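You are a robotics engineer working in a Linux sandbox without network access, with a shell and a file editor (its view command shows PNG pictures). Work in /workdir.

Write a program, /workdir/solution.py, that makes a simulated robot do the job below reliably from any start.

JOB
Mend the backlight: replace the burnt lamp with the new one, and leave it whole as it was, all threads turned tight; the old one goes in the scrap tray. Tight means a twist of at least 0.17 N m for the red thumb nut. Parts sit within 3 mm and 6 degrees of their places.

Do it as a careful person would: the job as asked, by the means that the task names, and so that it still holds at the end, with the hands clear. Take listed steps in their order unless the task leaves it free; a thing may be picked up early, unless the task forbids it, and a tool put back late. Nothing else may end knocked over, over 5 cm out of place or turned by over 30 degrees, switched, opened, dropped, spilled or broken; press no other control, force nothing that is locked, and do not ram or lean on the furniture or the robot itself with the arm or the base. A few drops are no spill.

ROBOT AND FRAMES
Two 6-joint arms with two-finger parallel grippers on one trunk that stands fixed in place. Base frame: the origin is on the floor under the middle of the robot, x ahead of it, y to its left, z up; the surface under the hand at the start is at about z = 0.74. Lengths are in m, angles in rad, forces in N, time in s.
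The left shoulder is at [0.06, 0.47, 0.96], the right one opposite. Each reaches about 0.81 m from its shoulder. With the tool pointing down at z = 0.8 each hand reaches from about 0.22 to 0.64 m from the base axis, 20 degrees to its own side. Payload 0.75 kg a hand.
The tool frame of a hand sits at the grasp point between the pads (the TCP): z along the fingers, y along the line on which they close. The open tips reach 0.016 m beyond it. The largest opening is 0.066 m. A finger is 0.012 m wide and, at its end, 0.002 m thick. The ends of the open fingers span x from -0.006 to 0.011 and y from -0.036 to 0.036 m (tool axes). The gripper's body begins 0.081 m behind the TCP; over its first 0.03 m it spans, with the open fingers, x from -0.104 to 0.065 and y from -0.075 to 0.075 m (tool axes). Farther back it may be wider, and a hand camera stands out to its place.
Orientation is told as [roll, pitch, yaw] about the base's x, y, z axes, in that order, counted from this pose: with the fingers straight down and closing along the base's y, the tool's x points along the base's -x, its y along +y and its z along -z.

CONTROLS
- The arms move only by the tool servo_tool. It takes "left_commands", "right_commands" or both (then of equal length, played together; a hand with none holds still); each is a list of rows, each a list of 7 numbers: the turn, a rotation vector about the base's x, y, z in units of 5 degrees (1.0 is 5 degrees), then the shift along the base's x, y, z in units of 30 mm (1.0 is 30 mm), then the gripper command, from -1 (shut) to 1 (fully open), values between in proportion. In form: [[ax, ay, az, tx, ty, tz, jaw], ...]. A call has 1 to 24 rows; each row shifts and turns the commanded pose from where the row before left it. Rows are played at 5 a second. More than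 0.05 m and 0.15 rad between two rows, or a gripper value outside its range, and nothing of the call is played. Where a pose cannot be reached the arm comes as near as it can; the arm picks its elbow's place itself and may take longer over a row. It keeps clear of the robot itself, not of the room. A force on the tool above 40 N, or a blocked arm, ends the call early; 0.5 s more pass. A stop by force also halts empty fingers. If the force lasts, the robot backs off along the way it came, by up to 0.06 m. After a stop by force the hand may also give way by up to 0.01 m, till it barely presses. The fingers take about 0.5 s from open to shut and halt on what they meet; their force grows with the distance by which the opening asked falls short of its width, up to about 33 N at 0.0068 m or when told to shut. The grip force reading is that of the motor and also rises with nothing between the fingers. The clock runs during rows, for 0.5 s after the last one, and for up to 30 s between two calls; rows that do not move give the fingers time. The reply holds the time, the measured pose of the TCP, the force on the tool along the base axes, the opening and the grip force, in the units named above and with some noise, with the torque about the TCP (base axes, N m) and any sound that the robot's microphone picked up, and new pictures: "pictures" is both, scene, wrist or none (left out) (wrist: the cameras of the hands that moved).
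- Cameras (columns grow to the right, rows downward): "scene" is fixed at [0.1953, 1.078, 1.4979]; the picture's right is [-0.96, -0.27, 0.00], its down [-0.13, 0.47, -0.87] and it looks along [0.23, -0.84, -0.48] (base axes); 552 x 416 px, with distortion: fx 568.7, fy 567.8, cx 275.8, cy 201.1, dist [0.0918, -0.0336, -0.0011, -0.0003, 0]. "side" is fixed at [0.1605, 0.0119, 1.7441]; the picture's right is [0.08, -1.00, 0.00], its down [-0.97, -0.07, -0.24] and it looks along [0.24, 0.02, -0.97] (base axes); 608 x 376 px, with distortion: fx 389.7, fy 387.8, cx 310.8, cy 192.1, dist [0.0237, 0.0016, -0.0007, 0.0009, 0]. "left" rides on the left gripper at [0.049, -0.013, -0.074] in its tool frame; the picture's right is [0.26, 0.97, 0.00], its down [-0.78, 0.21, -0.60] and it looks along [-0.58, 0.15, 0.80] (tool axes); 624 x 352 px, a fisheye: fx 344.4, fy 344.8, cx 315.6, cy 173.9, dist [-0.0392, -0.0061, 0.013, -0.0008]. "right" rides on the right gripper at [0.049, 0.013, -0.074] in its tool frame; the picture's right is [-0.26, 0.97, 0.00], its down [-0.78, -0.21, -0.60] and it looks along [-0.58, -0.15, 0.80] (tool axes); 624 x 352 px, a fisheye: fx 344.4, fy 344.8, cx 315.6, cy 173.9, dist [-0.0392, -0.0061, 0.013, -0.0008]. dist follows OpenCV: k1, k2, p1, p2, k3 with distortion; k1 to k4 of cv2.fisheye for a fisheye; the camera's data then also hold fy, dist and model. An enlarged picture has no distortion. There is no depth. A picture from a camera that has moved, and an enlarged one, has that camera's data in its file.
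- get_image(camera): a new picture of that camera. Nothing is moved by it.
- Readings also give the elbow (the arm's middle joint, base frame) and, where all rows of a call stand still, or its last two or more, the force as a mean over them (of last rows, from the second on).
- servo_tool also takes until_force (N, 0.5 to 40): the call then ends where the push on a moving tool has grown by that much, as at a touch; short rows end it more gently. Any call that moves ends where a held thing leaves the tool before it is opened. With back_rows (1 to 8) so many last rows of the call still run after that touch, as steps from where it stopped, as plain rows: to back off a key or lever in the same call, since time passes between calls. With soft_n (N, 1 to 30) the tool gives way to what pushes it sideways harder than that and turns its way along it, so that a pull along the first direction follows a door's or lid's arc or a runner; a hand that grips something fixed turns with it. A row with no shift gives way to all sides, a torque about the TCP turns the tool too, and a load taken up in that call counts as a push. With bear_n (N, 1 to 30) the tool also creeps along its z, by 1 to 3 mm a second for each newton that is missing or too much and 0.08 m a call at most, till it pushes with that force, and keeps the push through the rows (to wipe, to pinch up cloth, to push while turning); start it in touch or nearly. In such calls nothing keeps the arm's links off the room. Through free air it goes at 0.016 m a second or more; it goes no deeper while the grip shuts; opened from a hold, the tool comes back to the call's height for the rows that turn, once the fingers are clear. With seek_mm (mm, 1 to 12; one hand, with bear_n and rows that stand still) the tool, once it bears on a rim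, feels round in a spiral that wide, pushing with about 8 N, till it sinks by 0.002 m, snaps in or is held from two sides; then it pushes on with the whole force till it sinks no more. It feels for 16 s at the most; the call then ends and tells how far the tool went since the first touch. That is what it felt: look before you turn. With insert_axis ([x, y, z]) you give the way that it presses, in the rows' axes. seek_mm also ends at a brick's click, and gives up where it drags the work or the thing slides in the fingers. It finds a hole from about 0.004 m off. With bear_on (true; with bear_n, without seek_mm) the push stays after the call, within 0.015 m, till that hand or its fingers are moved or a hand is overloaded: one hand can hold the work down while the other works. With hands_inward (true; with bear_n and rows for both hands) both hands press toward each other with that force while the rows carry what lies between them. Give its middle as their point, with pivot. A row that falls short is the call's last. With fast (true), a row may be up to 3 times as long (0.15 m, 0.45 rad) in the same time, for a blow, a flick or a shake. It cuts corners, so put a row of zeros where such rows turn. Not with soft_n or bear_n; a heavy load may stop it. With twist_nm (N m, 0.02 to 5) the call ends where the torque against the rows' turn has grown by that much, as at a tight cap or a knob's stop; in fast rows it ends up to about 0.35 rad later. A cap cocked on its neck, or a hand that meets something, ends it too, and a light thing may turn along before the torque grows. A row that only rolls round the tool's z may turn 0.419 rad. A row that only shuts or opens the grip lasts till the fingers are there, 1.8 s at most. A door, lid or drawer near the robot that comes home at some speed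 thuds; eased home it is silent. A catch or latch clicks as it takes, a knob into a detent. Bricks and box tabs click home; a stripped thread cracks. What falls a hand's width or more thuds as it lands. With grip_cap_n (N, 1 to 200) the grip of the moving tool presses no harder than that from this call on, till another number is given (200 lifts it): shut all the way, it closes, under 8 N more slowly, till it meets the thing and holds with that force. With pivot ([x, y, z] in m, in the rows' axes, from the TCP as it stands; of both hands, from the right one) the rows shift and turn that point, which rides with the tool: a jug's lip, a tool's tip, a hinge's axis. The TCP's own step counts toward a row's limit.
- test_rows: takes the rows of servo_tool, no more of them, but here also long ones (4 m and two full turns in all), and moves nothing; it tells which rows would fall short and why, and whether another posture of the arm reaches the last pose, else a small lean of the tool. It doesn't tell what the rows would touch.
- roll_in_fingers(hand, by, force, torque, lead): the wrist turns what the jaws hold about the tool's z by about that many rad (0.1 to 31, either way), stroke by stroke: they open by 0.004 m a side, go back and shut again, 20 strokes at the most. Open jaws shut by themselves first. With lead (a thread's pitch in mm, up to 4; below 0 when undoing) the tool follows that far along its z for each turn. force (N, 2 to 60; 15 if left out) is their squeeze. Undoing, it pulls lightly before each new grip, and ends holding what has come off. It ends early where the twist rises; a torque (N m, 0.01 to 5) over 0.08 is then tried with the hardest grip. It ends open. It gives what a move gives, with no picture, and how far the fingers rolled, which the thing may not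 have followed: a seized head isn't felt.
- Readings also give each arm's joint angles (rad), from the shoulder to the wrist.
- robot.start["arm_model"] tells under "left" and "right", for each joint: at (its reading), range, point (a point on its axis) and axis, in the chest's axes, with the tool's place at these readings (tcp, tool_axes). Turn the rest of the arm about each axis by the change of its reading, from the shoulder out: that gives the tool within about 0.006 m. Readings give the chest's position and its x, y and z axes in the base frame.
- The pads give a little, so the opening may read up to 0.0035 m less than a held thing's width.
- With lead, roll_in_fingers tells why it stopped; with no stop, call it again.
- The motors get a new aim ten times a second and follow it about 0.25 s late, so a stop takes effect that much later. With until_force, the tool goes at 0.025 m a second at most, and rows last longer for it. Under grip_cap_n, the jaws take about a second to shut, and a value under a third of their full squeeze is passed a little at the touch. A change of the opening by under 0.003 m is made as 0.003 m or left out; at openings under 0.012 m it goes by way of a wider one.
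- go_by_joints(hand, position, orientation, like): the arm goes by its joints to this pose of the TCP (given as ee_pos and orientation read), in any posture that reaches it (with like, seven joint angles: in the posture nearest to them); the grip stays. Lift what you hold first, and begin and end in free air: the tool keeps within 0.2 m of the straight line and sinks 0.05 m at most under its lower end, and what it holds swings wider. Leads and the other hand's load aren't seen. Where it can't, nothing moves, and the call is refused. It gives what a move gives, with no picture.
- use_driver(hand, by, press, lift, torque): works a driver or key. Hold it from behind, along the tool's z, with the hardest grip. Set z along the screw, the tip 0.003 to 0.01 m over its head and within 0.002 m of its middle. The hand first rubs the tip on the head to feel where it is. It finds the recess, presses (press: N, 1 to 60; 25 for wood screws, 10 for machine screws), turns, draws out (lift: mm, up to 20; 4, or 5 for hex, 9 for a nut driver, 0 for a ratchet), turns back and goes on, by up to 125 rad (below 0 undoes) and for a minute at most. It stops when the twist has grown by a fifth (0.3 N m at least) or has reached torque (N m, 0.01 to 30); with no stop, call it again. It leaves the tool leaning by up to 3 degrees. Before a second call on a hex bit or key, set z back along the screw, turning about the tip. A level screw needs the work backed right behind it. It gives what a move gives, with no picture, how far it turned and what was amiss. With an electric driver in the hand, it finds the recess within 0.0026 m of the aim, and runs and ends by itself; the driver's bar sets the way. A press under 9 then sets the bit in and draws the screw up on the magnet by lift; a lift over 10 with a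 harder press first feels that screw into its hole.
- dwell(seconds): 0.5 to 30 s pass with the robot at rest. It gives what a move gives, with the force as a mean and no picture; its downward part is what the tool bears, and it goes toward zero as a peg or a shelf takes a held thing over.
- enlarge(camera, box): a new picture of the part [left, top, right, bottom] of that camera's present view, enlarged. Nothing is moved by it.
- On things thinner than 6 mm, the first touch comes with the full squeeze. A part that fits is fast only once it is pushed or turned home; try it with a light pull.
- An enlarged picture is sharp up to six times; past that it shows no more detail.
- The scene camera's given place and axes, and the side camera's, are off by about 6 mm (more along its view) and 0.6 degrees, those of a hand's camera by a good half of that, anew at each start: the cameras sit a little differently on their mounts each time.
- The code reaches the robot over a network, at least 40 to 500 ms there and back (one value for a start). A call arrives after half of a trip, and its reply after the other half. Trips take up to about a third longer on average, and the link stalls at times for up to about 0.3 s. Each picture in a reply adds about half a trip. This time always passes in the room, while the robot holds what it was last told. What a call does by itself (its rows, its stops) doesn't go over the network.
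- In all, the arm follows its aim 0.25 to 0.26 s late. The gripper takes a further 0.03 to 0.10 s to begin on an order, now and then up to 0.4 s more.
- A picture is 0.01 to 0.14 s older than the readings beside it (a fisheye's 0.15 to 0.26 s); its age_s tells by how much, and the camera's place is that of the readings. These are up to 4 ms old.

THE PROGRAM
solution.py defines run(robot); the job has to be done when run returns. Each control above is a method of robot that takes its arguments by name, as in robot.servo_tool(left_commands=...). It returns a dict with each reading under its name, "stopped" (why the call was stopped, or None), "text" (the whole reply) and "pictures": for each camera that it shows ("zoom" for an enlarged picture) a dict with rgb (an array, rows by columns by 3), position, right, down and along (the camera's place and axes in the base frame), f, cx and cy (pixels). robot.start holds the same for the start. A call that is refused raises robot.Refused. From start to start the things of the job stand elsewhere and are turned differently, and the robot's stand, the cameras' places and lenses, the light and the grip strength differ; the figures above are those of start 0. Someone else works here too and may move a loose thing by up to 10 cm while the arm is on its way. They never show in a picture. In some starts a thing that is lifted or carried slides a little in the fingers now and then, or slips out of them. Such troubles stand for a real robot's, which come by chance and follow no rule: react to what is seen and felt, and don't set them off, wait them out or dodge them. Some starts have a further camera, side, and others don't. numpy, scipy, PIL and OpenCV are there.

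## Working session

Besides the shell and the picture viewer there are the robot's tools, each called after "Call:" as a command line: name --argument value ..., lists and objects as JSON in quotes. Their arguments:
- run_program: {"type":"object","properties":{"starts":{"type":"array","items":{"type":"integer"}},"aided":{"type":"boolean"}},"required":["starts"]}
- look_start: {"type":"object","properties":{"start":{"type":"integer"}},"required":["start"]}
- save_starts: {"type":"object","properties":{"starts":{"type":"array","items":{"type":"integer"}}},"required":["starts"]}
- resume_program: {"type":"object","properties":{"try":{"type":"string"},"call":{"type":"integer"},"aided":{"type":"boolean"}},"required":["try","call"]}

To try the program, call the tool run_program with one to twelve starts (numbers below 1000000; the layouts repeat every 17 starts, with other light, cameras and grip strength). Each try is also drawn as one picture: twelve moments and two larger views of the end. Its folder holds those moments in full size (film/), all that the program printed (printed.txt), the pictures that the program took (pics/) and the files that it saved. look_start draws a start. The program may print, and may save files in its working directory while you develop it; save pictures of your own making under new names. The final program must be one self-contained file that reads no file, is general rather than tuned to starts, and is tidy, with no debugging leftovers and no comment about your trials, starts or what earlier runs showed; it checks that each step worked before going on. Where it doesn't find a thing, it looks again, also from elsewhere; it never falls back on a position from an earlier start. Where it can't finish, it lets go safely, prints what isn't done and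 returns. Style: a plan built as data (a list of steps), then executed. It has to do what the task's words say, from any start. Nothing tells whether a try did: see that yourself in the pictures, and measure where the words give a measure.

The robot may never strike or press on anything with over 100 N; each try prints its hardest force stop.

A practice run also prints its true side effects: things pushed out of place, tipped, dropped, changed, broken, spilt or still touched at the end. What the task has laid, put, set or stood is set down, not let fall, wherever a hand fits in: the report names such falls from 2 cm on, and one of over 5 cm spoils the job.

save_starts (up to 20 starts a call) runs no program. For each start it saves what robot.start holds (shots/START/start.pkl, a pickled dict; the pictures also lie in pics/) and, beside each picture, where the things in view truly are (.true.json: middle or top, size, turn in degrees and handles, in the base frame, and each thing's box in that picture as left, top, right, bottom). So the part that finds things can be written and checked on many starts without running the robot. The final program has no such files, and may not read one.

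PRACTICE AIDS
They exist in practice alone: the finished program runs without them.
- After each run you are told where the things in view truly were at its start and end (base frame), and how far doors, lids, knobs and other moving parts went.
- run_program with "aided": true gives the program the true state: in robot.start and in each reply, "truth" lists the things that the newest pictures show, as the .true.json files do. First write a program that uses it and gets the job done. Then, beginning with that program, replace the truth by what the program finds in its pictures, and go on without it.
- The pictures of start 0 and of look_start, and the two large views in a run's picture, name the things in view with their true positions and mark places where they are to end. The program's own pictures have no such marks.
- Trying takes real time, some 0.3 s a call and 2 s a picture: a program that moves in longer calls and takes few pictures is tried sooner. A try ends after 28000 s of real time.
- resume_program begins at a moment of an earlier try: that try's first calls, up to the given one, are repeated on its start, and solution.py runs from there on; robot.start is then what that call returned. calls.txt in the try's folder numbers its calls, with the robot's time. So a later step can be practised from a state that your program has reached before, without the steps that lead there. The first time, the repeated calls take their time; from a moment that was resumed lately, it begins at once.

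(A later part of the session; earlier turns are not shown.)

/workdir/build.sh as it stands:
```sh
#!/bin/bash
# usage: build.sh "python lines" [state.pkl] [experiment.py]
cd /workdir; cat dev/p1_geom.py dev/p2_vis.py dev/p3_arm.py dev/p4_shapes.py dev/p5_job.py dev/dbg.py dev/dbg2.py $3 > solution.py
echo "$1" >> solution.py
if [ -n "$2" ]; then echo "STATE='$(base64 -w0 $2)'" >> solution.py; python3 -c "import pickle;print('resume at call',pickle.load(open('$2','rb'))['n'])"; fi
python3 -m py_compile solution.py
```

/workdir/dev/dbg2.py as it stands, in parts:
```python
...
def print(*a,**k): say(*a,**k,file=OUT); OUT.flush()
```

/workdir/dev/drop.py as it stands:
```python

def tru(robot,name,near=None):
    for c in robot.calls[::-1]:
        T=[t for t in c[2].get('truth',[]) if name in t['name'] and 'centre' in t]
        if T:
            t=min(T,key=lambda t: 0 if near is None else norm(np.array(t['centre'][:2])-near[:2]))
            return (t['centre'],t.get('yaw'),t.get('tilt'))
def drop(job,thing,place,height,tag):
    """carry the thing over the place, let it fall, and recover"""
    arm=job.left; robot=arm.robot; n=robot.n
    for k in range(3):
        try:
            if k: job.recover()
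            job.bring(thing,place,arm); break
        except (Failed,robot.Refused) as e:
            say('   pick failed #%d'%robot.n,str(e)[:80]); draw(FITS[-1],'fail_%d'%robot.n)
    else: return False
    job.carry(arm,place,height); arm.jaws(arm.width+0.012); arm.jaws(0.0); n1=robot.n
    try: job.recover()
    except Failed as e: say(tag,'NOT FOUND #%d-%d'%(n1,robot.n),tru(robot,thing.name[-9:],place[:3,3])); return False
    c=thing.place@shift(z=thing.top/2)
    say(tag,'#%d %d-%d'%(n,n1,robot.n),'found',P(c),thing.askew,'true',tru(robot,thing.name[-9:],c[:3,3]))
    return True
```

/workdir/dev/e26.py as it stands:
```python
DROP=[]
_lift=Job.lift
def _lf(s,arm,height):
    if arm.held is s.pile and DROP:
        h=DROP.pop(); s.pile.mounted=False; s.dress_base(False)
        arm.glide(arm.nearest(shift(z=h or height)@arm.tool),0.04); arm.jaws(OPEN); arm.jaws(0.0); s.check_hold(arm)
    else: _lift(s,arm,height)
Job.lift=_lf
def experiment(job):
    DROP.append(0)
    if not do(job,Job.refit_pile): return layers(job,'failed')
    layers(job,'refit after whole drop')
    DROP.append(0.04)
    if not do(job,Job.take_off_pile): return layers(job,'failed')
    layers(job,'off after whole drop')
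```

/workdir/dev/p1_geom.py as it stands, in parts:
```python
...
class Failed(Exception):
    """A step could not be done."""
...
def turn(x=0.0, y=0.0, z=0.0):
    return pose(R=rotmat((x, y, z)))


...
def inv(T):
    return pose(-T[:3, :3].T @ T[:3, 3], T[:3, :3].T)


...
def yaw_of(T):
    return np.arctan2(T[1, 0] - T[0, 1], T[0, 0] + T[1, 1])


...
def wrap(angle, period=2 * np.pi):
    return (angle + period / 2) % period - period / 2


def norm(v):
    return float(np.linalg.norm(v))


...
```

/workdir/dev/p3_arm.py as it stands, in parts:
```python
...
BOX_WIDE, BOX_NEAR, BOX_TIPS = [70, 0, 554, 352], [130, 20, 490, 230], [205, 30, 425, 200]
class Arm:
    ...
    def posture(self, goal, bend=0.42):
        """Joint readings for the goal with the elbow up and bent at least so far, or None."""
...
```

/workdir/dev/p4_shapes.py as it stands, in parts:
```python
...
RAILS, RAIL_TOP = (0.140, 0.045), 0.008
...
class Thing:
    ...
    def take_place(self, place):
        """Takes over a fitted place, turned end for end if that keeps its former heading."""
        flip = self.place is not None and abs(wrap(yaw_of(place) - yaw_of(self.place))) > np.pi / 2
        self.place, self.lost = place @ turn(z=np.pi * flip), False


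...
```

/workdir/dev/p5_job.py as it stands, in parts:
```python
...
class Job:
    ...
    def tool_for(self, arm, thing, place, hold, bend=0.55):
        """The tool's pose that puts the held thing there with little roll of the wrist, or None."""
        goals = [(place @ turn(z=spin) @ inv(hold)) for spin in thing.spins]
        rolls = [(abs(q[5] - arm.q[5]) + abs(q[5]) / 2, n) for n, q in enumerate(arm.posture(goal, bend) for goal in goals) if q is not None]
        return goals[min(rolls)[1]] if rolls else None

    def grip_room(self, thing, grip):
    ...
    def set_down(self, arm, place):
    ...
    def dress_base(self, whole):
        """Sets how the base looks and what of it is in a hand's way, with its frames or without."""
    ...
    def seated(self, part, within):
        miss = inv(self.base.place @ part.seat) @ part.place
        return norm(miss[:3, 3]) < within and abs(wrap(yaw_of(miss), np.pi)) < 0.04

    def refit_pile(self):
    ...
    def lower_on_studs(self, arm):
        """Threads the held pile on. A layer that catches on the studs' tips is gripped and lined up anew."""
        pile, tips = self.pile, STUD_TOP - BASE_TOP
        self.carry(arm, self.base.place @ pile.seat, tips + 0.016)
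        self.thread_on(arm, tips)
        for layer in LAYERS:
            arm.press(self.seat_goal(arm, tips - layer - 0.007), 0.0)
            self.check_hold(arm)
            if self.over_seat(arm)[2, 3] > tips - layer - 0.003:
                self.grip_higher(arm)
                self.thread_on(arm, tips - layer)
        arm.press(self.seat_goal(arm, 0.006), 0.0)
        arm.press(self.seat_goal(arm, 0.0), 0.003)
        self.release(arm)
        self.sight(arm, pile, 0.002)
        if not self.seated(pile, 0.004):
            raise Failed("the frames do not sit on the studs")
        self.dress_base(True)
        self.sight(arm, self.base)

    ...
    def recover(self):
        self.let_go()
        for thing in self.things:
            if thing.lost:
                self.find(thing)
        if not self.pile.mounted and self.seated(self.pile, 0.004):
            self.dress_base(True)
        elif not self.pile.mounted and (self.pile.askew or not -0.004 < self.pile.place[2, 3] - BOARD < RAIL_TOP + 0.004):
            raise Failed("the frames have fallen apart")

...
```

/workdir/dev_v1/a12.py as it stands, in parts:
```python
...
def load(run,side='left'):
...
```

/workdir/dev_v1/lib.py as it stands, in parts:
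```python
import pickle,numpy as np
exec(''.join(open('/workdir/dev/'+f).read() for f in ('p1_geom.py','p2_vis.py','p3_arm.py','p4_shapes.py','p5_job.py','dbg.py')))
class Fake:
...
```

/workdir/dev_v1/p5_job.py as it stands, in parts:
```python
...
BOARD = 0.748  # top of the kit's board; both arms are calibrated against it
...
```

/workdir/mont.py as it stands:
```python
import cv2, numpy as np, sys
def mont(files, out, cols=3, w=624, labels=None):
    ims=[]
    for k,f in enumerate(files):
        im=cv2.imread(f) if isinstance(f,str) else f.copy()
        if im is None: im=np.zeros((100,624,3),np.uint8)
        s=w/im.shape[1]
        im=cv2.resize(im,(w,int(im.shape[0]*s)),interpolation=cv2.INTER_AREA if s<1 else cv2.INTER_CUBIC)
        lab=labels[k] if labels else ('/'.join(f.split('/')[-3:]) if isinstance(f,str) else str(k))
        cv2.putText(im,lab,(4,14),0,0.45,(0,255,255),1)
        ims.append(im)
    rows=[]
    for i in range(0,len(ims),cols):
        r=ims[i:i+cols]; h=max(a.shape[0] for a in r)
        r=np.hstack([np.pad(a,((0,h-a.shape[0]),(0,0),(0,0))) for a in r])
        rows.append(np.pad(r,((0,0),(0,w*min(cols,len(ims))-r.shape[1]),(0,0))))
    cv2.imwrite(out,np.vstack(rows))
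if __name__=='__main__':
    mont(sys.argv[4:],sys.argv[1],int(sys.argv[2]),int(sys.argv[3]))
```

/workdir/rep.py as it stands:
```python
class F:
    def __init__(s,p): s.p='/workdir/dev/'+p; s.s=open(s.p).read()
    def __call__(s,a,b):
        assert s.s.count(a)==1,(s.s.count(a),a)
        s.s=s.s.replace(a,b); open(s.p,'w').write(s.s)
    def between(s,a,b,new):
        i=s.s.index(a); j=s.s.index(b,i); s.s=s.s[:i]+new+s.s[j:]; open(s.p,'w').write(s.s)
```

View /tmp/m.png

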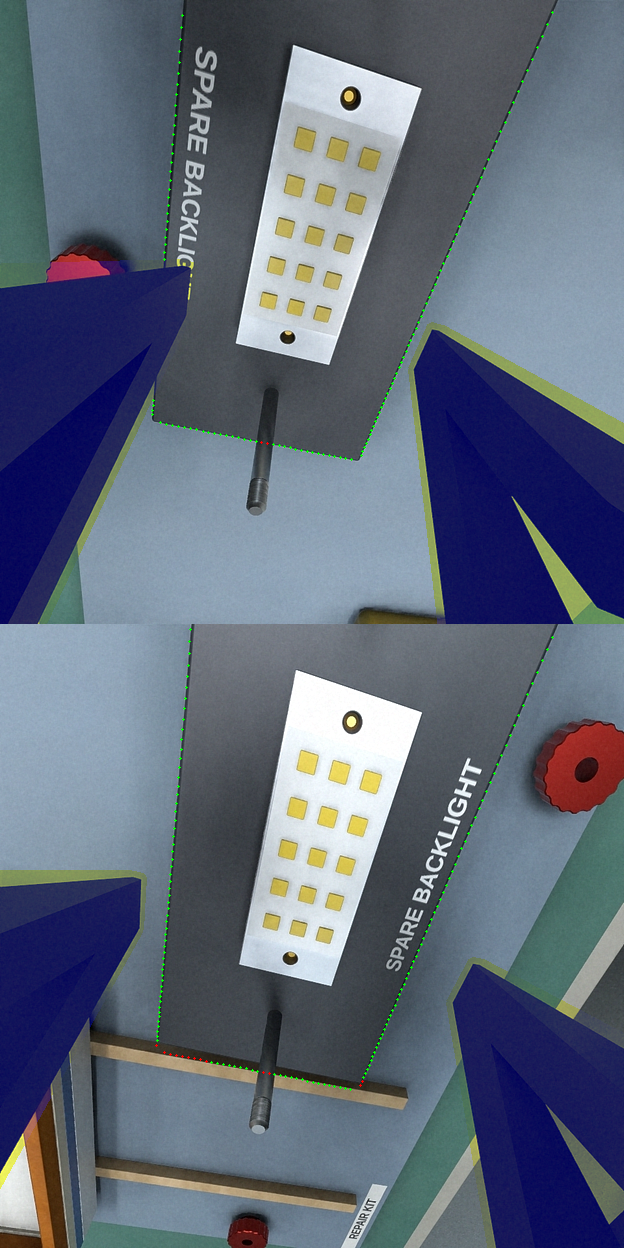

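```bash
cd /workdir; python3 - <<'E'
from rep import F
g=F('p5_job.py')
g('''        """The tool's pose that puts the held thing there with little roll of the wrist, or None."""
        goals = [(place @ turn(z=spin) @ inv(hold)) for spin in thing.spins]
        rolls = [(abs(q[5] - arm.q[5]) + abs(q[5]) / 2, n) for n, q in enumerate(arm.posture(goal, bend) for goal in goals) if q is not None]
''','''        """The tool's pose that puts the held thing there with little roll of the wrist, or None."""
        goals, upright = [place @ turn(z=spin) @ inv(hold) for spin in thing.spins], 0.5 if thing.round else 2.0
        rolls = [(abs(q[5] - arm.q[5]) + upright * abs(q[5]), n)
                 for n, q in enumerate(arm.posture(goal, bend) for goal in goals) if q is not None]
'''.replace('upright','centring'))
g('''        return norm(miss[:3, 3]) < within and abs(wrap(yaw_of(miss), np.pi)) < 0.04
''','''        return norm(miss[:2, 3]) < within and abs(miss[2, 3]) < min(within, 0.004) and abs(wrap(yaw_of(miss), np.pi)) < 0.04

    def pile_is_on(self):
        """Takes the frames as mounted if they were seen down on the base."""
        if not self.pile.mounted and self.seated(self.pile, 0.008):
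            self.base.take_place(self.pile.place @ inv(self.pile.seat))
            self.dress_base(True)
        return self.pile.mounted
''')
g('''        if not self.seated(pile, 0.004):
            raise Failed("the frames do not sit on the studs")
        self.dress_base(True)
''','''        if not self.pile_is_on():
            raise Failed("the frames do not sit on the studs")
''')
g('''        if not self.pile.mounted and self.seated(self.pile, 0.004):
            self.dress_base(True)
        elif not self.pile.mounted and (self.pile.askew or not -0.004 < self.pile.place[2, 3] - BOARD < RAIL_TOP + 0.004):
''','''        if not self.pile_is_on() and (self.pile.askew or not -0.004 < self.pile.place[2, 3] - BOARD < RAIL_TOP + 0.004):
''')
E
python3 - <<'E'
import glob,json
for s in range(17):
    T=[]
    for f in glob.glob('/workdir/shots/%d/pics/*.true.json'%s):
        j=json.load(open(f)); T+= j if isinstance(j,list) else j.get('things',[])
    d={}
    for t in T:
        if 'centre' in t: d[t['name']]=(t['centre'][:2],t.get('yaw'))
    print(s,[d.get(k) for k in ('repair kit board','backlight base','scrap tray','new lamp')])
E
```

```text
0 [([0.45, 0.14], -90.0), ([0.475, 0.14], -90.0), ([0.52, -0.095], -90.0), ([0.317, -0.018], 122.0)]
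1 [([0.4, 0.04], -90.0), ([0.425, 0.04], -90.0), ([0.415, -0.209], 151.0), ([0.31, -0.036], -1.0)]
2 [([0.45, 0.14], -90.0), ([0.475, 0.14], -90.0), ([0.52, -0.095], -90.0), ([0.342, -0.13], -7.0)]
3 [([0.4, 0.14], -90.0), ([0.425, 0.14], -90.0), ([0.47, -0.095], -90.0), ([0.298, 0.023], -99.0)]
4 [([0.4, 0.14], -90.0), ([0.425, 0.14], -90.0), ([0.47, -0.095], -90.0), ([0.524, 0.116], 85.0)]
5 [([0.45, 0.04], -90.0), ([0.475, 0.04], -90.0), ([0.491, -0.179], 95.0), ([0.332, -0.128], -9.0)]
6 [([0.45, 0.04], -90.0), ([0.475, 0.04], -90.0), ([0.52, -0.195], -90.0), ([0.336, -0.08], 138.0)]
7 [([0.45, 0.04], -90.0), ([0.475, 0.04], -90.0), ([0.52, -0.195], -90.0), ([0.32, -0.27], -130.0)]
8 [([0.45, 0.04], -90.0), ([0.475, 0.04], -90.0), ([0.52, -0.195], -90.0), ([0.326, -0.227], 42.0)]
9 [([0.45, 0.09], -90.0), ([0.475, 0.09], -90.0), ([0.377, -0.158], 110.0), ([0.346, 0.06], -17.0)]
10 [([0.4, 0.04], -90.0), ([0.425, 0.04], -90.0), ([0.47, -0.195], -90.0), ([0.283, -0.192], -66.0)]
11 [([0.45, 0.14], -90.0), ([0.475, 0.14], -90.0), ([0.52, -0.095], -90.0), ([0.337, -0.189], 40.0)]
12 [([0.45, 0.04], -90.0), ([0.475, 0.04], -90.0), ([0.496, -0.172], 50.0), ([0.32, -0.151], 142.0)]
13 [([0.45, 0.14], -90.0), ([0.475, 0.14], -90.0), ([0.457, -0.109], 84.0), ([0.31, -0.119], 99.0)]
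14 [([0.45, 0.04], -90.0), ([0.475, 0.04], -90.0), ([0.495, -0.178], -30.0), ([0.327, -0.275], -17.0)]
15 [([0.4, 0.04], -90.0), ([0.425, 0.04], -90.0), ([0.47, -0.195], -90.0), ([0.295, -0.266], -40.0)]
16 [([0.45, 0.04], -90.0), ([0.475, 0.04], -90.0), ([0.454, -0.184], 52.0), ([0.318, -0.047], 64.0)]
```

```bash
cd /workdir; cat dev/drop.py dev/pilex.py dev/e26.py > /tmp/e.py; ./build.sh "VERBOSE=2" runs/045_start25/state_11.pkl /tmp/e.py
```

```text
resume at call 445
```

Call:
resume_program --try "045_start25" --call 445 --aided true

```text
start 25: the program ran to its end; ended at 798 s after 116 calls; force stops 0; side effects: lb base was pushed out of place; picture: runs/049_start25/film.png
truly, at the start (base frame, m): new lamp middle [0.326, -0.227, 0.753], turned 42.0 degrees; white reflector middle [0.475, 0.04, 0.774], turned -90.0 degrees; blue diffuser frame middle [0.475, 0.04, 0.788], turned -90.0 degrees; opal pane middle [0.475, 0.04, 0.796], turned -90.0 degrees; wooden field frame middle [0.475, 0.04, 0.806], turned -90.0 degrees; red thumb nut middle [0.475, 0.108, 0.819], turned -90.0 degrees; red thumb nut middle [0.475, -0.028, 0.819], turned -90.0 degrees; scrap tray top [0.52, -0.195, 0.752], turned 90.0 degrees; repair kit board middle [0.45, 0.04, 0.748], turned -90.0 degrees; backlight base middle [0.475, 0.04, 0.786], turned -90.0 degrees; scrap tray middle [0.52, -0.195, 0.76], turned -90.0 degrees; backlight leaflet middle [0.755, 0.02, 0.873], turned -78.0 degrees
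truly, at the end (base frame, m): new lamp middle [0.38, 0.114, 0.769], turned -92.0 degrees; white reflector middle [0.38, 0.114, 0.774], turned -91.0 degrees; blue diffuser frame middle [0.38, 0.114, 0.788], turned -91.0 degrees; opal pane middle [0.38, 0.114, 0.796], turned -91.0 degrees; wooden field frame middle [0.486, 0.268, 0.762], turned -90.0 degrees; red thumb nut middle [0.367, 0.355, 0.755], turned -25.0 degrees; red thumb nut middle [0.307, 0.074, 0.755], turned -47.0 degrees; burnt lamp middle [0.521, -0.194, 0.757], turned -90.0 degrees; scrap tray top [0.52, -0.195, 0.752], turned 90.0 degrees; backlight base middle [0.38, 0.114, 0.786], turned -91.0 degrees; repair kit board middle [0.45, 0.04, 0.748], turned -90.0 degrees; checkered cloth middle [0.779, 0.426, 0.762], its own corners [[0.74, 0.44, 0.741], [0.687, 0.387, 0.772], [0.774, 0.331, 0.741], [0.828, 0.493, 0.746]], 22% lying open; backlight leaflet middle [0.755, 0.02, 0.873], turned -78.0 degrees; scrap tray middle [0.52, -0.195, 0.76], turned -90.0 degrees
!! #464 the pile of frames has slipped
refit after whole drop #530 [380.0, 114.0, 774.0] -91.0 0 | [380.0, 114.0, 788.0] -91.0 0 | [380.0, 114.0, 796.0] -91.0 0 | [380.0, 114.0, 806.0] -91.0 0
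off after whole drop #561 [380.0, 114.0, 774.0] -91.0 0 | [380.0, 114.0, 788.0] -91.0 0 | [380.0, 114.0, 796.0] -91.0 0 | [486.0, 268.0, 762.0] -90.0 0
```

```bash
cd /workdir; cut -c1-200 runs/049_start25/log.txt | head -100
```

```text
== #445 refit_pile
   #448 sight l backlight (372.7 97.9 748.1|-92.2 t0.0) 0.98 127
   #452 sight l pile of frames (477.6 252.3 755.9|-91.4 t0.1) 0.99 228
   #456 sight l pile of frames (477.7 252.3 755.8|-91.3 t0.1) 1.0 225
  !! #464 Failed('the pile of frames has slipped') at [('refit_pile', 1427), ('pick', 1208), ('_lf', 1782), ('check_hold', 1167)]
   #483 sight l backlight (372.6 97.8 747.9|-92.2 t0.0) 0.99 150
   #487 sight l pile of frames (479.2 253.5 755.8|-90.9 t0.1) 0.98 227
   #491 sight l pile of frames (479.2 253.6 755.8|-90.9 t0.1) 1.0 225
   #499 in hand pile of frames [0.3, -0.2, 0.1] [0.14, -0.1, 0.29] 0.97 176 w 0.055
   #503 in hand pile of frames [-0.0, -0.0, -0.0] [-0.0, 0.07, -0.01] 0.86 156 w 0.055
   #506 in hand pile of frames [0.0, 0.0, 0.0] [0.05, -0.02, 0.01] 0.88 160 w 0.055
   #512 over seat [-0.7, -0.4, 50.7] hold [3.4, -0.1, 22.2]
   #513 press pile of frames from [0.2, -0.5, -18.7] to [-0.2, 0.2, 0.4] [-0.07, -0.04, 0.15] F [-1.1  0.8  1.2]
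   #515 in hand pile of frames [-0.0, -0.1, -0.0] [-0.02, 0.02, -0.07] 0.9 163 w 0.055
   #515 over seat [-0.2, -0.1, 31.6] hold [3.4, -0.2, 22.2]
   #516 press pile of frames from [0.1, -0.2, -7.5] to [-0.5, 0.5, -0.0] [-0.08, -0.04, -0.08] F [ 0.8 -0.9  0.3]
   #518 in hand pile of frames [0.0, 0.1, 0.0] [-0.02, -0.0, 0.01] 0.95 172 w 0.055
   #518 over seat [0.0, 0.6, 23.7] hold [3.4, -0.2, 22.2]
   #519 press pile of frames from [-0.5, 0.1, -7.7] to [-0.5, 0.0, -0.5] [-0.24, -0.21, 0.25] F [ 0.8 -1.6  0.6]
   #521 in hand pile of frames [-0.0, 0.0, 0.0] [-0.02, 0.0, 0.0] 0.93 168 w 0.055
   #521 over seat [-0.4, -0.0, 16.2] hold [3.4, -0.1, 22.2]
   #522 press pile of frames from [0.0, -0.3, -10.2] to [-0.2, -0.5, 0.4] [-0.23, -0.16, -0.09] F [-0.7  0.2  0.8]
   #523 press pile of frames from [-0.2, -0.4, -5.6] to [-0.9, 0.1, 0.4] [-0.01, 0.13, -0.09] F [-2.7  1.6  8.5]
   #528 sight l pile of frames (373.0 97.9 764.1|-92.3 t0.1) 1.0 228
   #529 sight l backlight (372.4 98.1 748.1|-92.3 t0.4) 1.0 339
== #530 take_off_pile
   #533 sight l backlight (372.8 97.9 748.1|-92.2 t0.4) 1.0 338
   #537 sight l backlight (372.6 98.0 747.8|-92.2 t0.4) 1.0 264
   #549 in hand pile of frames [1.3, -0.2, -39.4] [-0.27, 0.04, -0.16] 0.98 214 w 0.0548
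   #554 in hand pile of frames [-0.1, -0.1, 0.1] [-0.15, -0.09, 0.0] 1.0 219 w 0.0548
   #555 press pile of frames from [-1.1, -0.2, -17.2] to [-2.0, 0.7, 1.9] [0.14, 0.43, -0.37] F [ 1.1 -1.   2.7]
   #560 sight l pile of frames (479.0 265.4 720.7|-90.6 t0.0) 0.88 178
```

```bash
cd /workdir; python3 - <<'E'
from rep import F
g=F('p5_job.py')
g('''            self.set_down(self.left, self.shelf)

''','''            self.set_down(self.left, self.shelf)
            self.check_pile()

    def check_pile(self):
        if not self.pile_is_on() and (self.pile.askew or not -0.005 < self.pile.place[2, 3] - BOARD < RAIL_TOP + 0.005):
            raise Failed("the frames have fallen apart")

''')
g('''        if not self.pile_is_on() and (self.pile.askew or not -0.004 < self.pile.place[2, 3] - BOARD < RAIL_TOP + 0.004):
            raise Failed("the frames have fallen apart")
''','''        self.check_pile()
''')
E
cat dev/p1_geom.py dev/p2_vis.py dev/p3_arm.py dev/p4_shapes.py dev/p5_job.py > solution.py; python3 -m py_compile solution.py; python3 -m pyflakes solution.py 2>&1 | head; awk 'length>130' solution.py | cut -c1-200; python3 - <<'E'
import re,ast
s=open('/workdir/solution.py').read(); t=ast.parse(s)
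names=set()
for n in ast.walk(t):
    if isinstance(n,(ast.FunctionDef,ast.ClassDef)): names.add(n.name)
for n in t.body:
    if isinstance(n,ast.Assign):
        for x in ast.walk(n.targets[0]):
            if isinstance(x,ast.Name): names.add(x.id)
for n in ast.walk(t):
    if isinstance(n,ast.Attribute) and isinstance(n.ctx,ast.Store): names.add(n.attr)
print([n for n in names if len(re.findall(r'\b%s\b'%n,s))<2])
loads={n.attr for n in ast.walk(t) if isinstance(n,ast.Attribute) and isinstance(n.ctx,ast.Load)}
print({n.attr for n in ast.walk(t) if isinstance(n,ast.Attribute) and isinstance(n.ctx,ast.Store)}-loads)
E
```

```text
python3.13: No module named pyflakes
        self.rails = Thing("rails", rails_outline, wooden, RAILS, RAIL_TOP, patch=(RAILS[0], 0.005), offsets=(-RAILS[1], RAILS[1]))
['BOX_TIPS', 'force']
{'force'}
```

```bash
cd /workdir; python3 - <<'E'
from rep import F
f=F('p3_arm.py')
f('BOX_WIDE, BOX_NEAR, BOX_TIPS = [70, 0, 554, 352], [130, 20, 490, 230], [205, 30, 425, 200]','BOX_WIDE, BOX_NEAR = [70, 0, 554, 352], [130, 20, 490, 230]  # parts of a hand camera\'s picture')
f('''        self.width = reply[side + "_gripper_width"]
        self.force, self.twist = np.array(reply[side + "_ft_force"]), reply[side + "_ft_torque"][2]
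''','''        self.width, self.twist = reply[side + "_gripper_width"], reply[side + "_ft_torque"][2]
''')
g=F('p5_job.py')
g('''RAILS, RAIL_TOP, patch=(RAILS[0], 0.005), offsets''','''RAILS, RAIL_TOP,
                           patch=(RAILS[0], 0.005), offsets''')
d=F('dbg2.py'); d("'F',s.force)","'F',s.reply[s.side+'_ft_force'])")
E
cat dev/p1_geom.py dev/p2_vis.py dev/p3_arm.py dev/p4_shapes.py dev/p5_job.py > solution.py; python3 -m py_compile solution.py; mkdir -p dev_v2; cp dev/p[1-5]*.py dev_v2/; cp solution.py dev/final_v2.py; wc -l solution.py
```

```text
1585 solution.py
```

Call:
run_program --starts '[34,35,36,37,38,39]'

```text
start 34: the program ran to its end; ended at 678 s after 505 calls; force stops 0; side effects: lb diffuser is still touched; lb pane is still touched; picture: runs/050_start34/film.png
truly, at the start (base frame, m): new lamp middle [0.317, -0.018, 0.753], turned 122.0 degrees; white reflector middle [0.475, 0.14, 0.774], turned -90.0 degrees; blue diffuser frame middle [0.475, 0.14, 0.788], turned -90.0 degrees; opal pane middle [0.475, 0.14, 0.796], turned -90.0 degrees; wooden field frame middle [0.475, 0.14, 0.806], turned -90.0 degrees; red thumb nut middle [0.475, 0.208, 0.819], turned -90.0 degrees; red thumb nut middle [0.475, 0.072, 0.819], turned -90.0 degrees; scrap tray top [0.52, -0.095, 0.752], turned 90.0 degrees; scrap tray middle [0.52, -0.095, 0.76], turned -90.0 degrees; backlight base middle [0.475, 0.14, 0.786], turned -90.0 degrees; repair kit board middle [0.45, 0.14, 0.748], turned -90.0 degrees
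truly, at the end (base frame, m): new lamp middle [0.44, 0.17, 0.769], turned 90.0 degrees; white reflector middle [0.44, 0.37, 0.766], turned -90.0 degrees; blue diffuser frame middle [0.44, 0.17, 0.844], turned -90.0 degrees; opal pane middle [0.439, 0.17, 0.856], turned -90.0 degrees; wooden field frame middle [0.44, 0.17, 0.866], turned -90.0 degrees; red thumb nut middle [0.354, 0.264, 0.755], turned -37.0 degrees; red thumb nut middle [0.357, 0.059, 0.755], turned -38.0 degrees; burnt lamp middle [0.519, -0.099, 0.757], turned -90.0 degrees; backlight base middle [0.439, 0.17, 0.786], turned -90.0 degrees; repair kit board middle [0.45, 0.14, 0.748], turned -90.0 degrees; scrap tray middle [0.52, -0.095, 0.76], turned -90.0 degrees; backlight leaflet middle [0.761, 0.104, 0.873], turned -93.0 degrees
put the frames back on the studs: the pile of frames has slipped
put the frames back on the studs: the pile of frames has slipped
put the frames back on the studs: the pile of frames has slipped
put the frames back on the studs: the pile of frames has slipped
put the frames back on the studs: the pile of frames has slipped
put the frames back on the studs: the pile of frames has slipped
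let go: the pile of frames has slipped
let go: the pile of frames has slipped
let go: the pile of frames has slipped
let go: the pile of frames has slipped
let go: the pile of frames has slipped
let go: the pile of frames has slipped
Not done: put the frames back on the studs; put the near thumb nut on its stud; screw it down tight; put the far thumb nut on its stud; screw it down tight; slide the backlight back to its place; clear the hands

start 35: the program ran to its end; ended at 1068 s after 898 calls; force stops 0; side effects: none; picture: runs/050_start35/film.png
truly, at the start (base frame, m): new lamp middle [0.31, -0.036, 0.753], turned -1.0 degrees; white reflector middle [0.425, 0.04, 0.774], turned -90.0 degrees; blue diffuser frame middle [0.425, 0.04, 0.788], turned -90.0 degrees; opal pane middle [0.425, 0.04, 0.796], turned -90.0 degrees; wooden field frame middle [0.425, 0.04, 0.806], turned -90.0 degrees; red thumb nut middle [0.425, 0.108, 0.819], turned -90.0 degrees; red thumb nut middle [0.425, -0.028, 0.819], turned -90.0 degrees; scrap tray top [0.415, -0.209, 0.752], turned -29.0 degrees; backlight base middle [0.425, 0.04, 0.786], turned -90.0 degrees; repair kit board middle [0.4, 0.04, 0.748], turned -90.0 degrees; scrap tray middle [0.415, -0.209, 0.76], turned 151.0 degrees; backlight leaflet middle [0.695, 0.087, 0.873], turned -88.0 degrees
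truly, at the end (base frame, m): new lamp middle [0.424, 0.041, 0.769], turned -89.0 degrees; white reflector middle [0.424, 0.041, 0.774], turned -89.0 degrees; blue diffuser frame middle [0.424, 0.041, 0.788], turned -89.0 degrees; opal pane middle [0.424, 0.041, 0.796], turned -89.0 degrees; wooden field frame middle [0.424, 0.041, 0.806], turned -89.0 degrees; red thumb nut middle [0.423, 0.109, 0.819], turned -60.0 degrees; red thumb nut middle [0.425, -0.027, 0.819], turned -126.0 degrees; burnt lamp middle [0.414, -0.206, 0.757], turned 152.0 degrees; scrap tray top [0.415, -0.209, 0.752], turned -29.0 degrees; scrap tray middle [0.415, -0.209, 0.76], turned 151.0 degrees; backlight base middle [0.424, 0.041, 0.786], turned -89.0 degrees; repair kit board middle [0.4, 0.04, 0.748], turned -90.0 degrees
The backlight is mended.

start 36: the program ran to its end; ended at 1196 s after 928 calls; force stops 0; side effects: none; picture: runs/050_start36/film.png
truly, at the start (base frame, m): new lamp middle [0.342, -0.13, 0.753], turned -7.0 degrees; white reflector middle [0.475, 0.14, 0.774], turned -90.0 degrees; blue diffuser frame middle [0.475, 0.14, 0.788], turned -90.0 degrees; opal pane middle [0.475, 0.14, 0.796], turned -90.0 degrees; wooden field frame middle [0.475, 0.14, 0.806], turned -90.0 degrees; red thumb nut middle [0.475, 0.208, 0.819], turned -90.0 degrees; red thumb nut middle [0.475, 0.072, 0.819], turned -90.0 degrees; scrap tray top [0.52, -0.095, 0.752], turned 90.0 degrees; backlight base middle [0.475, 0.14, 0.786], turned -90.0 degrees; repair kit board middle [0.45, 0.14, 0.748], turned -90.0 degrees; scrap tray middle [0.52, -0.095, 0.76], turned -90.0 degrees
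truly, at the end (base frame, m): new lamp middle [0.475, 0.14, 0.769], turned -90.0 degrees; white reflector middle [0.475, 0.14, 0.774], turned -90.0 degrees; blue diffuser frame middle [0.475, 0.14, 0.788], turned -90.0 degrees; opal pane middle [0.475, 0.14, 0.796], turned -90.0 degrees; wooden field frame middle [0.475, 0.14, 0.806], turned -90.0 degrees; red thumb nut middle [0.475, 0.208, 0.819], turned -96.0 degrees; red thumb nut middle [0.474, 0.072, 0.819], turned -112.0 degrees; burnt lamp middle [0.52, -0.096, 0.757], turned 89.0 degrees; scrap tray top [0.52, -0.095, 0.752], turned 90.0 degrees; repair kit board middle [0.45, 0.14, 0.748], turned -90.0 degrees; backlight base middle [0.475, 0.14, 0.786], turned -90.0 degrees; scrap tray middle [0.52, -0.095, 0.76], turned -90.0 degrees
put the near thumb nut on its stud: the thumb nut is not where it was
The backlight is mended.

start 37: the program ran to its end; ended at 553 s after 419 calls; force stops 0; side effects: none; picture: runs/050_start37/film.png
truly, at the start (base frame, m): new lamp middle [0.298, 0.023, 0.753], turned -99.0 degrees; white reflector middle [0.425, 0.14, 0.774], turned -90.0 degrees; blue diffuser frame middle [0.425, 0.14, 0.788], turned -90.0 degrees; opal pane middle [0.425, 0.14, 0.796], turned -90.0 degrees; wooden field frame middle [0.425, 0.14, 0.806], turned -90.0 degrees; red thumb nut middle [0.425, 0.208, 0.819], turned -90.0 degrees; red thumb nut middle [0.425, 0.072, 0.819], turned -90.0 degrees; scrap tray top [0.47, -0.095, 0.752], turned 90.0 degrees; scrap tray middle [0.47, -0.095, 0.76], turned -90.0 degrees; backlight base middle [0.425, 0.14, 0.786], turned -90.0 degrees; repair kit board middle [0.4, 0.14, 0.748], turned -90.0 degrees; backlight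 leaflet middle [0.686, 0.075, 0.873], turned -91.0 degrees
truly, at the end (base frame, m): new lamp middle [0.301, 0.153, 0.753], turned 1.0 degrees; white reflector middle [0.418, 0.371, 0.766], turned -89.0 degrees; blue diffuser frame middle [0.418, 0.371, 0.78], turned -89.0 degrees; opal pane middle [0.418, 0.371, 0.788], turned -89.0 degrees; wooden field frame middle [0.418, 0.371, 0.798], turned -89.0 degrees; red thumb nut middle [0.332, 0.227, 0.755], turned -70.0 degrees; red thumb nut middle [0.326, 0.085, 0.755], turned -62.0 degrees; burnt lamp middle [0.349, 0.004, 0.753], turned 2.0 degrees; scrap tray top [0.47, -0.095, 0.752], turned 90.0 degrees; scrap tray middle [0.47, -0.095, 0.76], turned -90.0 degrees; repair kit board middle [0.4, 0.14, 0.748], turned -90.0 degrees; backlight base middle [0.413, 0.154, 0.786], turned -91.0 degrees; backlight leaflet middle [0.686, 0.075, 0.873], turned -91.0 degrees
put the burnt lamp in the scrap tray: the burnt lamp is not where it was
put the burnt lamp in the scrap tray: the right hand cannot reach [ 0.328 -0.052  0.893]
put the burnt lamp in the scrap tray: the right hand cannot reach [ 0.328 -0.052  0.893]
put the burnt lamp in the scrap tray: the right hand cannot reach [ 0.328 -0.052  0.893]
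put the burnt lamp in the scrap tray: the right hand cannot reach [ 0.328 -0.052  0.893]
put the burnt lamp in the scrap tray: the right hand cannot reach [ 0.328 -0.052  0.893]
Not done: put the burnt lamp in the scrap tray; set the new lamp on its pins; put the frames back on the studs; put the near thumb nut on its stud; screw it down tight; put the far thumb nut on its stud; screw it down tight; slide the backlight back to its place; clear the hands

start 38: the program ran to its end; ended at 1045 s after 875 calls; force stops 0; side effects: none; picture: runs/050_start38/film.png
truly, at the start (base frame, m): new lamp middle [0.524, 0.116, 0.753], turned 85.0 degrees; white reflector middle [0.425, 0.14, 0.774], turned -90.0 degrees; blue diffuser frame middle [0.425, 0.14, 0.788], turned -90.0 degrees; opal pane middle [0.425, 0.14, 0.796], turned -90.0 degrees; wooden field frame middle [0.425, 0.14, 0.806], turned -90.0 degrees; red thumb nut middle [0.425, 0.208, 0.819], turned -90.0 degrees; red thumb nut middle [0.425, 0.072, 0.819], turned -90.0 degrees; scrap tray top [0.47, -0.095, 0.752], turned 90.0 degrees; scrap tray middle [0.47, -0.095, 0.76], turned -90.0 degrees; backlight base middle [0.425, 0.14, 0.786], turned -90.0 degrees; repair kit board middle [0.4, 0.14, 0.748], turned -90.0 degrees; backlight leaflet middle [0.675, 0.18, 0.873], turned -90.0 degrees
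truly, at the end (base frame, m): new lamp middle [0.426, 0.141, 0.769], turned -90.0 degrees; white reflector middle [0.426, 0.14, 0.774], turned -90.0 degrees; blue diffuser frame middle [0.426, 0.14, 0.788], turned -90.0 degrees; opal pane middle [0.426, 0.14, 0.796], turned -90.0 degrees; wooden field frame middle [0.426, 0.14, 0.806], turned -90.0 degrees; red thumb nut middle [0.426, 0.209, 0.819], turned -111.0 degrees; red thumb nut middle [0.426, 0.073, 0.819], turned -96.0 degrees; burnt lamp middle [0.471, -0.095, 0.757], turned 90.0 degrees; scrap tray top [0.471, -0.095, 0.752], turned 90.0 degrees; backlight base middle [0.426, 0.141, 0.786], turned -90.0 degrees; repair kit board middle [0.401, 0.14, 0.748], turned -90.0 degrees; scrap tray middle [0.471, -0.095, 0.76], turned -90.0 degrees; backlight leaflet middle [0.675, 0.18, 0.873], turned -90.0 degrees
The backlight is mended.

start 39: the program ran to its end; ended at 1048 s after 824 calls; force stops 0; side effects: none; picture: runs/050_start39/film.png
truly, at the start (base frame, m): new lamp middle [0.332, -0.128, 0.753], turned -9.0 degrees; white reflector middle [0.475, 0.04, 0.774], turned -90.0 degrees; blue diffuser frame middle [0.475, 0.04, 0.788], turned -90.0 degrees; opal pane middle [0.475, 0.04, 0.796], turned -90.0 degrees; wooden field frame middle [0.475, 0.04, 0.806], turned -90.0 degrees; red thumb nut middle [0.475, 0.108, 0.819], turned -90.0 degrees; red thumb nut middle [0.475, -0.028, 0.819], turned -90.0 degrees; scrap tray top [0.491, -0.179, 0.752], turned -85.0 degrees; repair kit board middle [0.45, 0.04, 0.748], turned -90.0 degrees; backlight base middle [0.475, 0.04, 0.786], turned -90.0 degrees; scrap tray middle [0.491, -0.179, 0.76], turned 95.0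 degrees; backlight leaflet middle [0.747, 0.069, 0.873], turned -86.0 degrees
truly, at the end (base frame, m): new lamp middle [0.475, 0.039, 0.769], turned -89.0 degrees; white reflector middle [0.475, 0.039, 0.774], turned -89.0 degrees; blue diffuser frame middle [0.475, 0.039, 0.788], turned -89.0 degrees; opal pane middle [0.475, 0.039, 0.796], turned -89.0 degrees; wooden field frame middle [0.475, 0.039, 0.806], turned -89.0 degrees; red thumb nut middle [0.473, 0.107, 0.819], turned -56.0 degrees; red thumb nut middle [0.475, -0.029, 0.819], turned -98.0 degrees; burnt lamp middle [0.492, -0.179, 0.757], turned -85.0 degrees; scrap tray top [0.491, -0.179, 0.752], turned -85.0 degrees; scrap tray middle [0.491, -0.179, 0.76], turned 95.0 degrees; repair kit board middle [0.45, 0.04, 0.748], turned -90.0 degrees; backlight base middle [0.474, 0.039, 0.786], turned -89.0 degrees
The backlight is mended.
```

View /workdir/runs/050_start34/film.png

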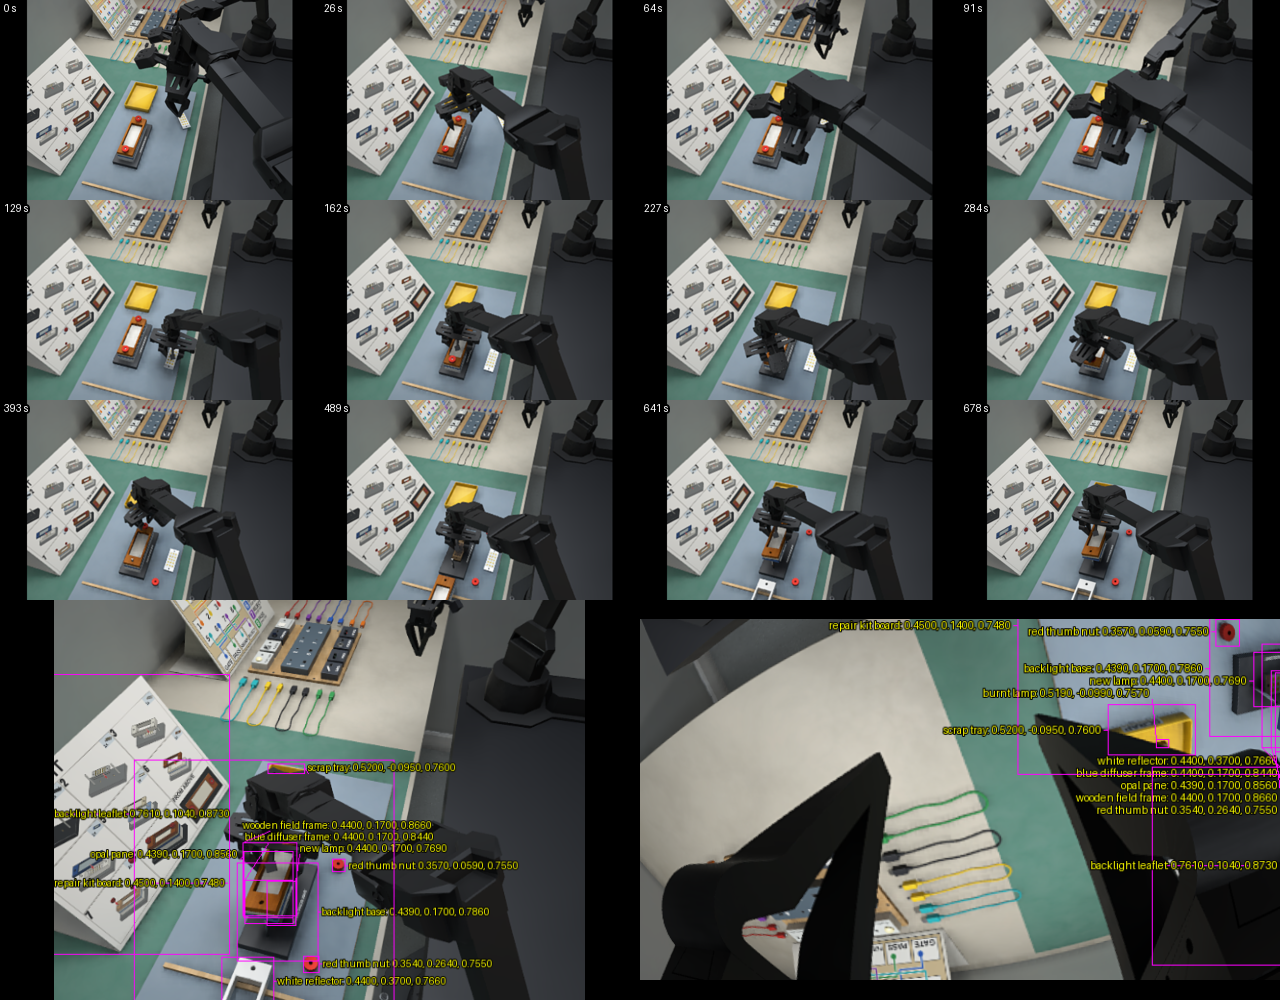

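```bash
cd /workdir; tail -62 runs/050_start34/calls.txt | cut -c1-220; ls runs/050_start34/pics | tail -40; ls runs/050_start34
```

```text
444 623.6 s servo_tool
445 623.8 s enlarge
446 625.1 s servo_tool
447 628.4 s servo_tool
448 629.3 s servo_tool
449 629.5 s enlarge
450 630.7 s servo_tool
451 631.6 s servo_tool
452 631.9 s enlarge
453 633.3 s servo_tool
454 634.2 s servo_tool
455 635.3 s servo_tool
456 636.3 s servo_tool
457 637.2 s servo_tool
458 637.3 s enlarge
459 638.6 s servo_tool
460 639.5 s servo_tool
461 639.7 s enlarge
462 641.2 s servo_tool
463 642.0 s servo_tool
464 642.9 s servo_tool
465 643.1 s enlarge
466 644.4 s servo_tool
467 645.3 s servo_tool
468 645.5 s enlarge
469 647.0 s servo_tool
470 647.9 s servo_tool
471 648.9 s servo_tool
472 649.8 s servo_tool
473 650.6 s servo_tool
474 650.8 s enlarge
475 652.1 s servo_tool
476 653.0 s servo_tool
477 653.9 s servo_tool
478 655.3 s servo_tool
479 657.4 s servo_tool
480 658.3 s servo_tool
481 658.5 s enlarge
482 660.2 s servo_tool
483 661.0 s servo_tool
484 661.2 s enlarge
485 662.5 s servo_tool
486 663.4 s servo_tool
487 663.5 s enlarge
488 664.8 s servo_tool
489 665.7 s servo_tool
490 665.9 s enlarge
491 667.1 s servo_tool
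492 668.0 s servo_tool
493 668.2 s enlarge
494 669.5 s servo_tool
495 670.4 s servo_tool
496 670.6 s enlarge
497 671.9 s servo_tool
498 672.7 s servo_tool
499 672.9 s enlarge
500 674.1 s servo_tool
501 675.0 s servo_tool
502 675.2 s enlarge
503 676.5 s servo_tool
504 677.4 s servo_tool
505 677.5 s enlarge
477_zoom.json
477_zoom.png
482_zoom.json
482_zoom.png
486_zoom.json
486_zoom.png
493_zoom.json
493_zoom.png
497_zoom.json
497_zoom.png
500_zoom.json
500_zoom.png
506_zoom.json
506_zoom.png
509_zoom.json
509_zoom.png
514_zoom.json
514_zoom.png
517_zoom.json
517_zoom.png
523_zoom.json
523_zoom.png
530_zoom.json
530_zoom.png
533_zoom.json
533_zoom.png
536_zoom.json
536_zoom.png
539_zoom.json
539_zoom.png
542_zoom.json
542_zoom.png
545_zoom.json
545_zoom.png
548_zoom.json
548_zoom.png
552_zoom.json
552_zoom.png
555_zoom.json
555_zoom.png
calls.txt
film
film.png
pics
printed.txt
solution.py
```

```bash
cd /workdir; ls runs/050_start34/pics/*zoom.png | awk -F/ '{print $NF}' | sort -n | tail -32 | tr '\n' ' '; grep enlarge runs/050_start34/calls.txt | tail -32 | awk '{printf "%s ",$1}'; python3 mont.py /tmp/m.png 4 470 $(ls runs/050_start34/pics/*zoom.png | sort -t/ -k4 -n | tail -24 | head -16)
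```

```text
411_zoom.png 415_zoom.png 418_zoom.png 425_zoom.png 431_zoom.png 435_zoom.png 449_zoom.png 454_zoom.png 457_zoom.png 464_zoom.png 468_zoom.png 474_zoom.png 477_zoom.png 482_zoom.png 486_zoom.png 493_zoom.png 497_zoom.png 500_zoom.png 506_zoom.png 509_zoom.png 514_zoom.png 517_zoom.png 523_zoom.png 530_zoom.png 533_zoom.png 536_zoom.png 539_zoom.png 542_zoom.png 545_zoom.png 548_zoom.png 552_zoom.png 555_zoom.png 366 370 373 379 385 389 402 407 410 417 421 427 430 434 438 445 449 452 458 461 465 468 474 481 484 487 490 493 496 499 502 505 
```

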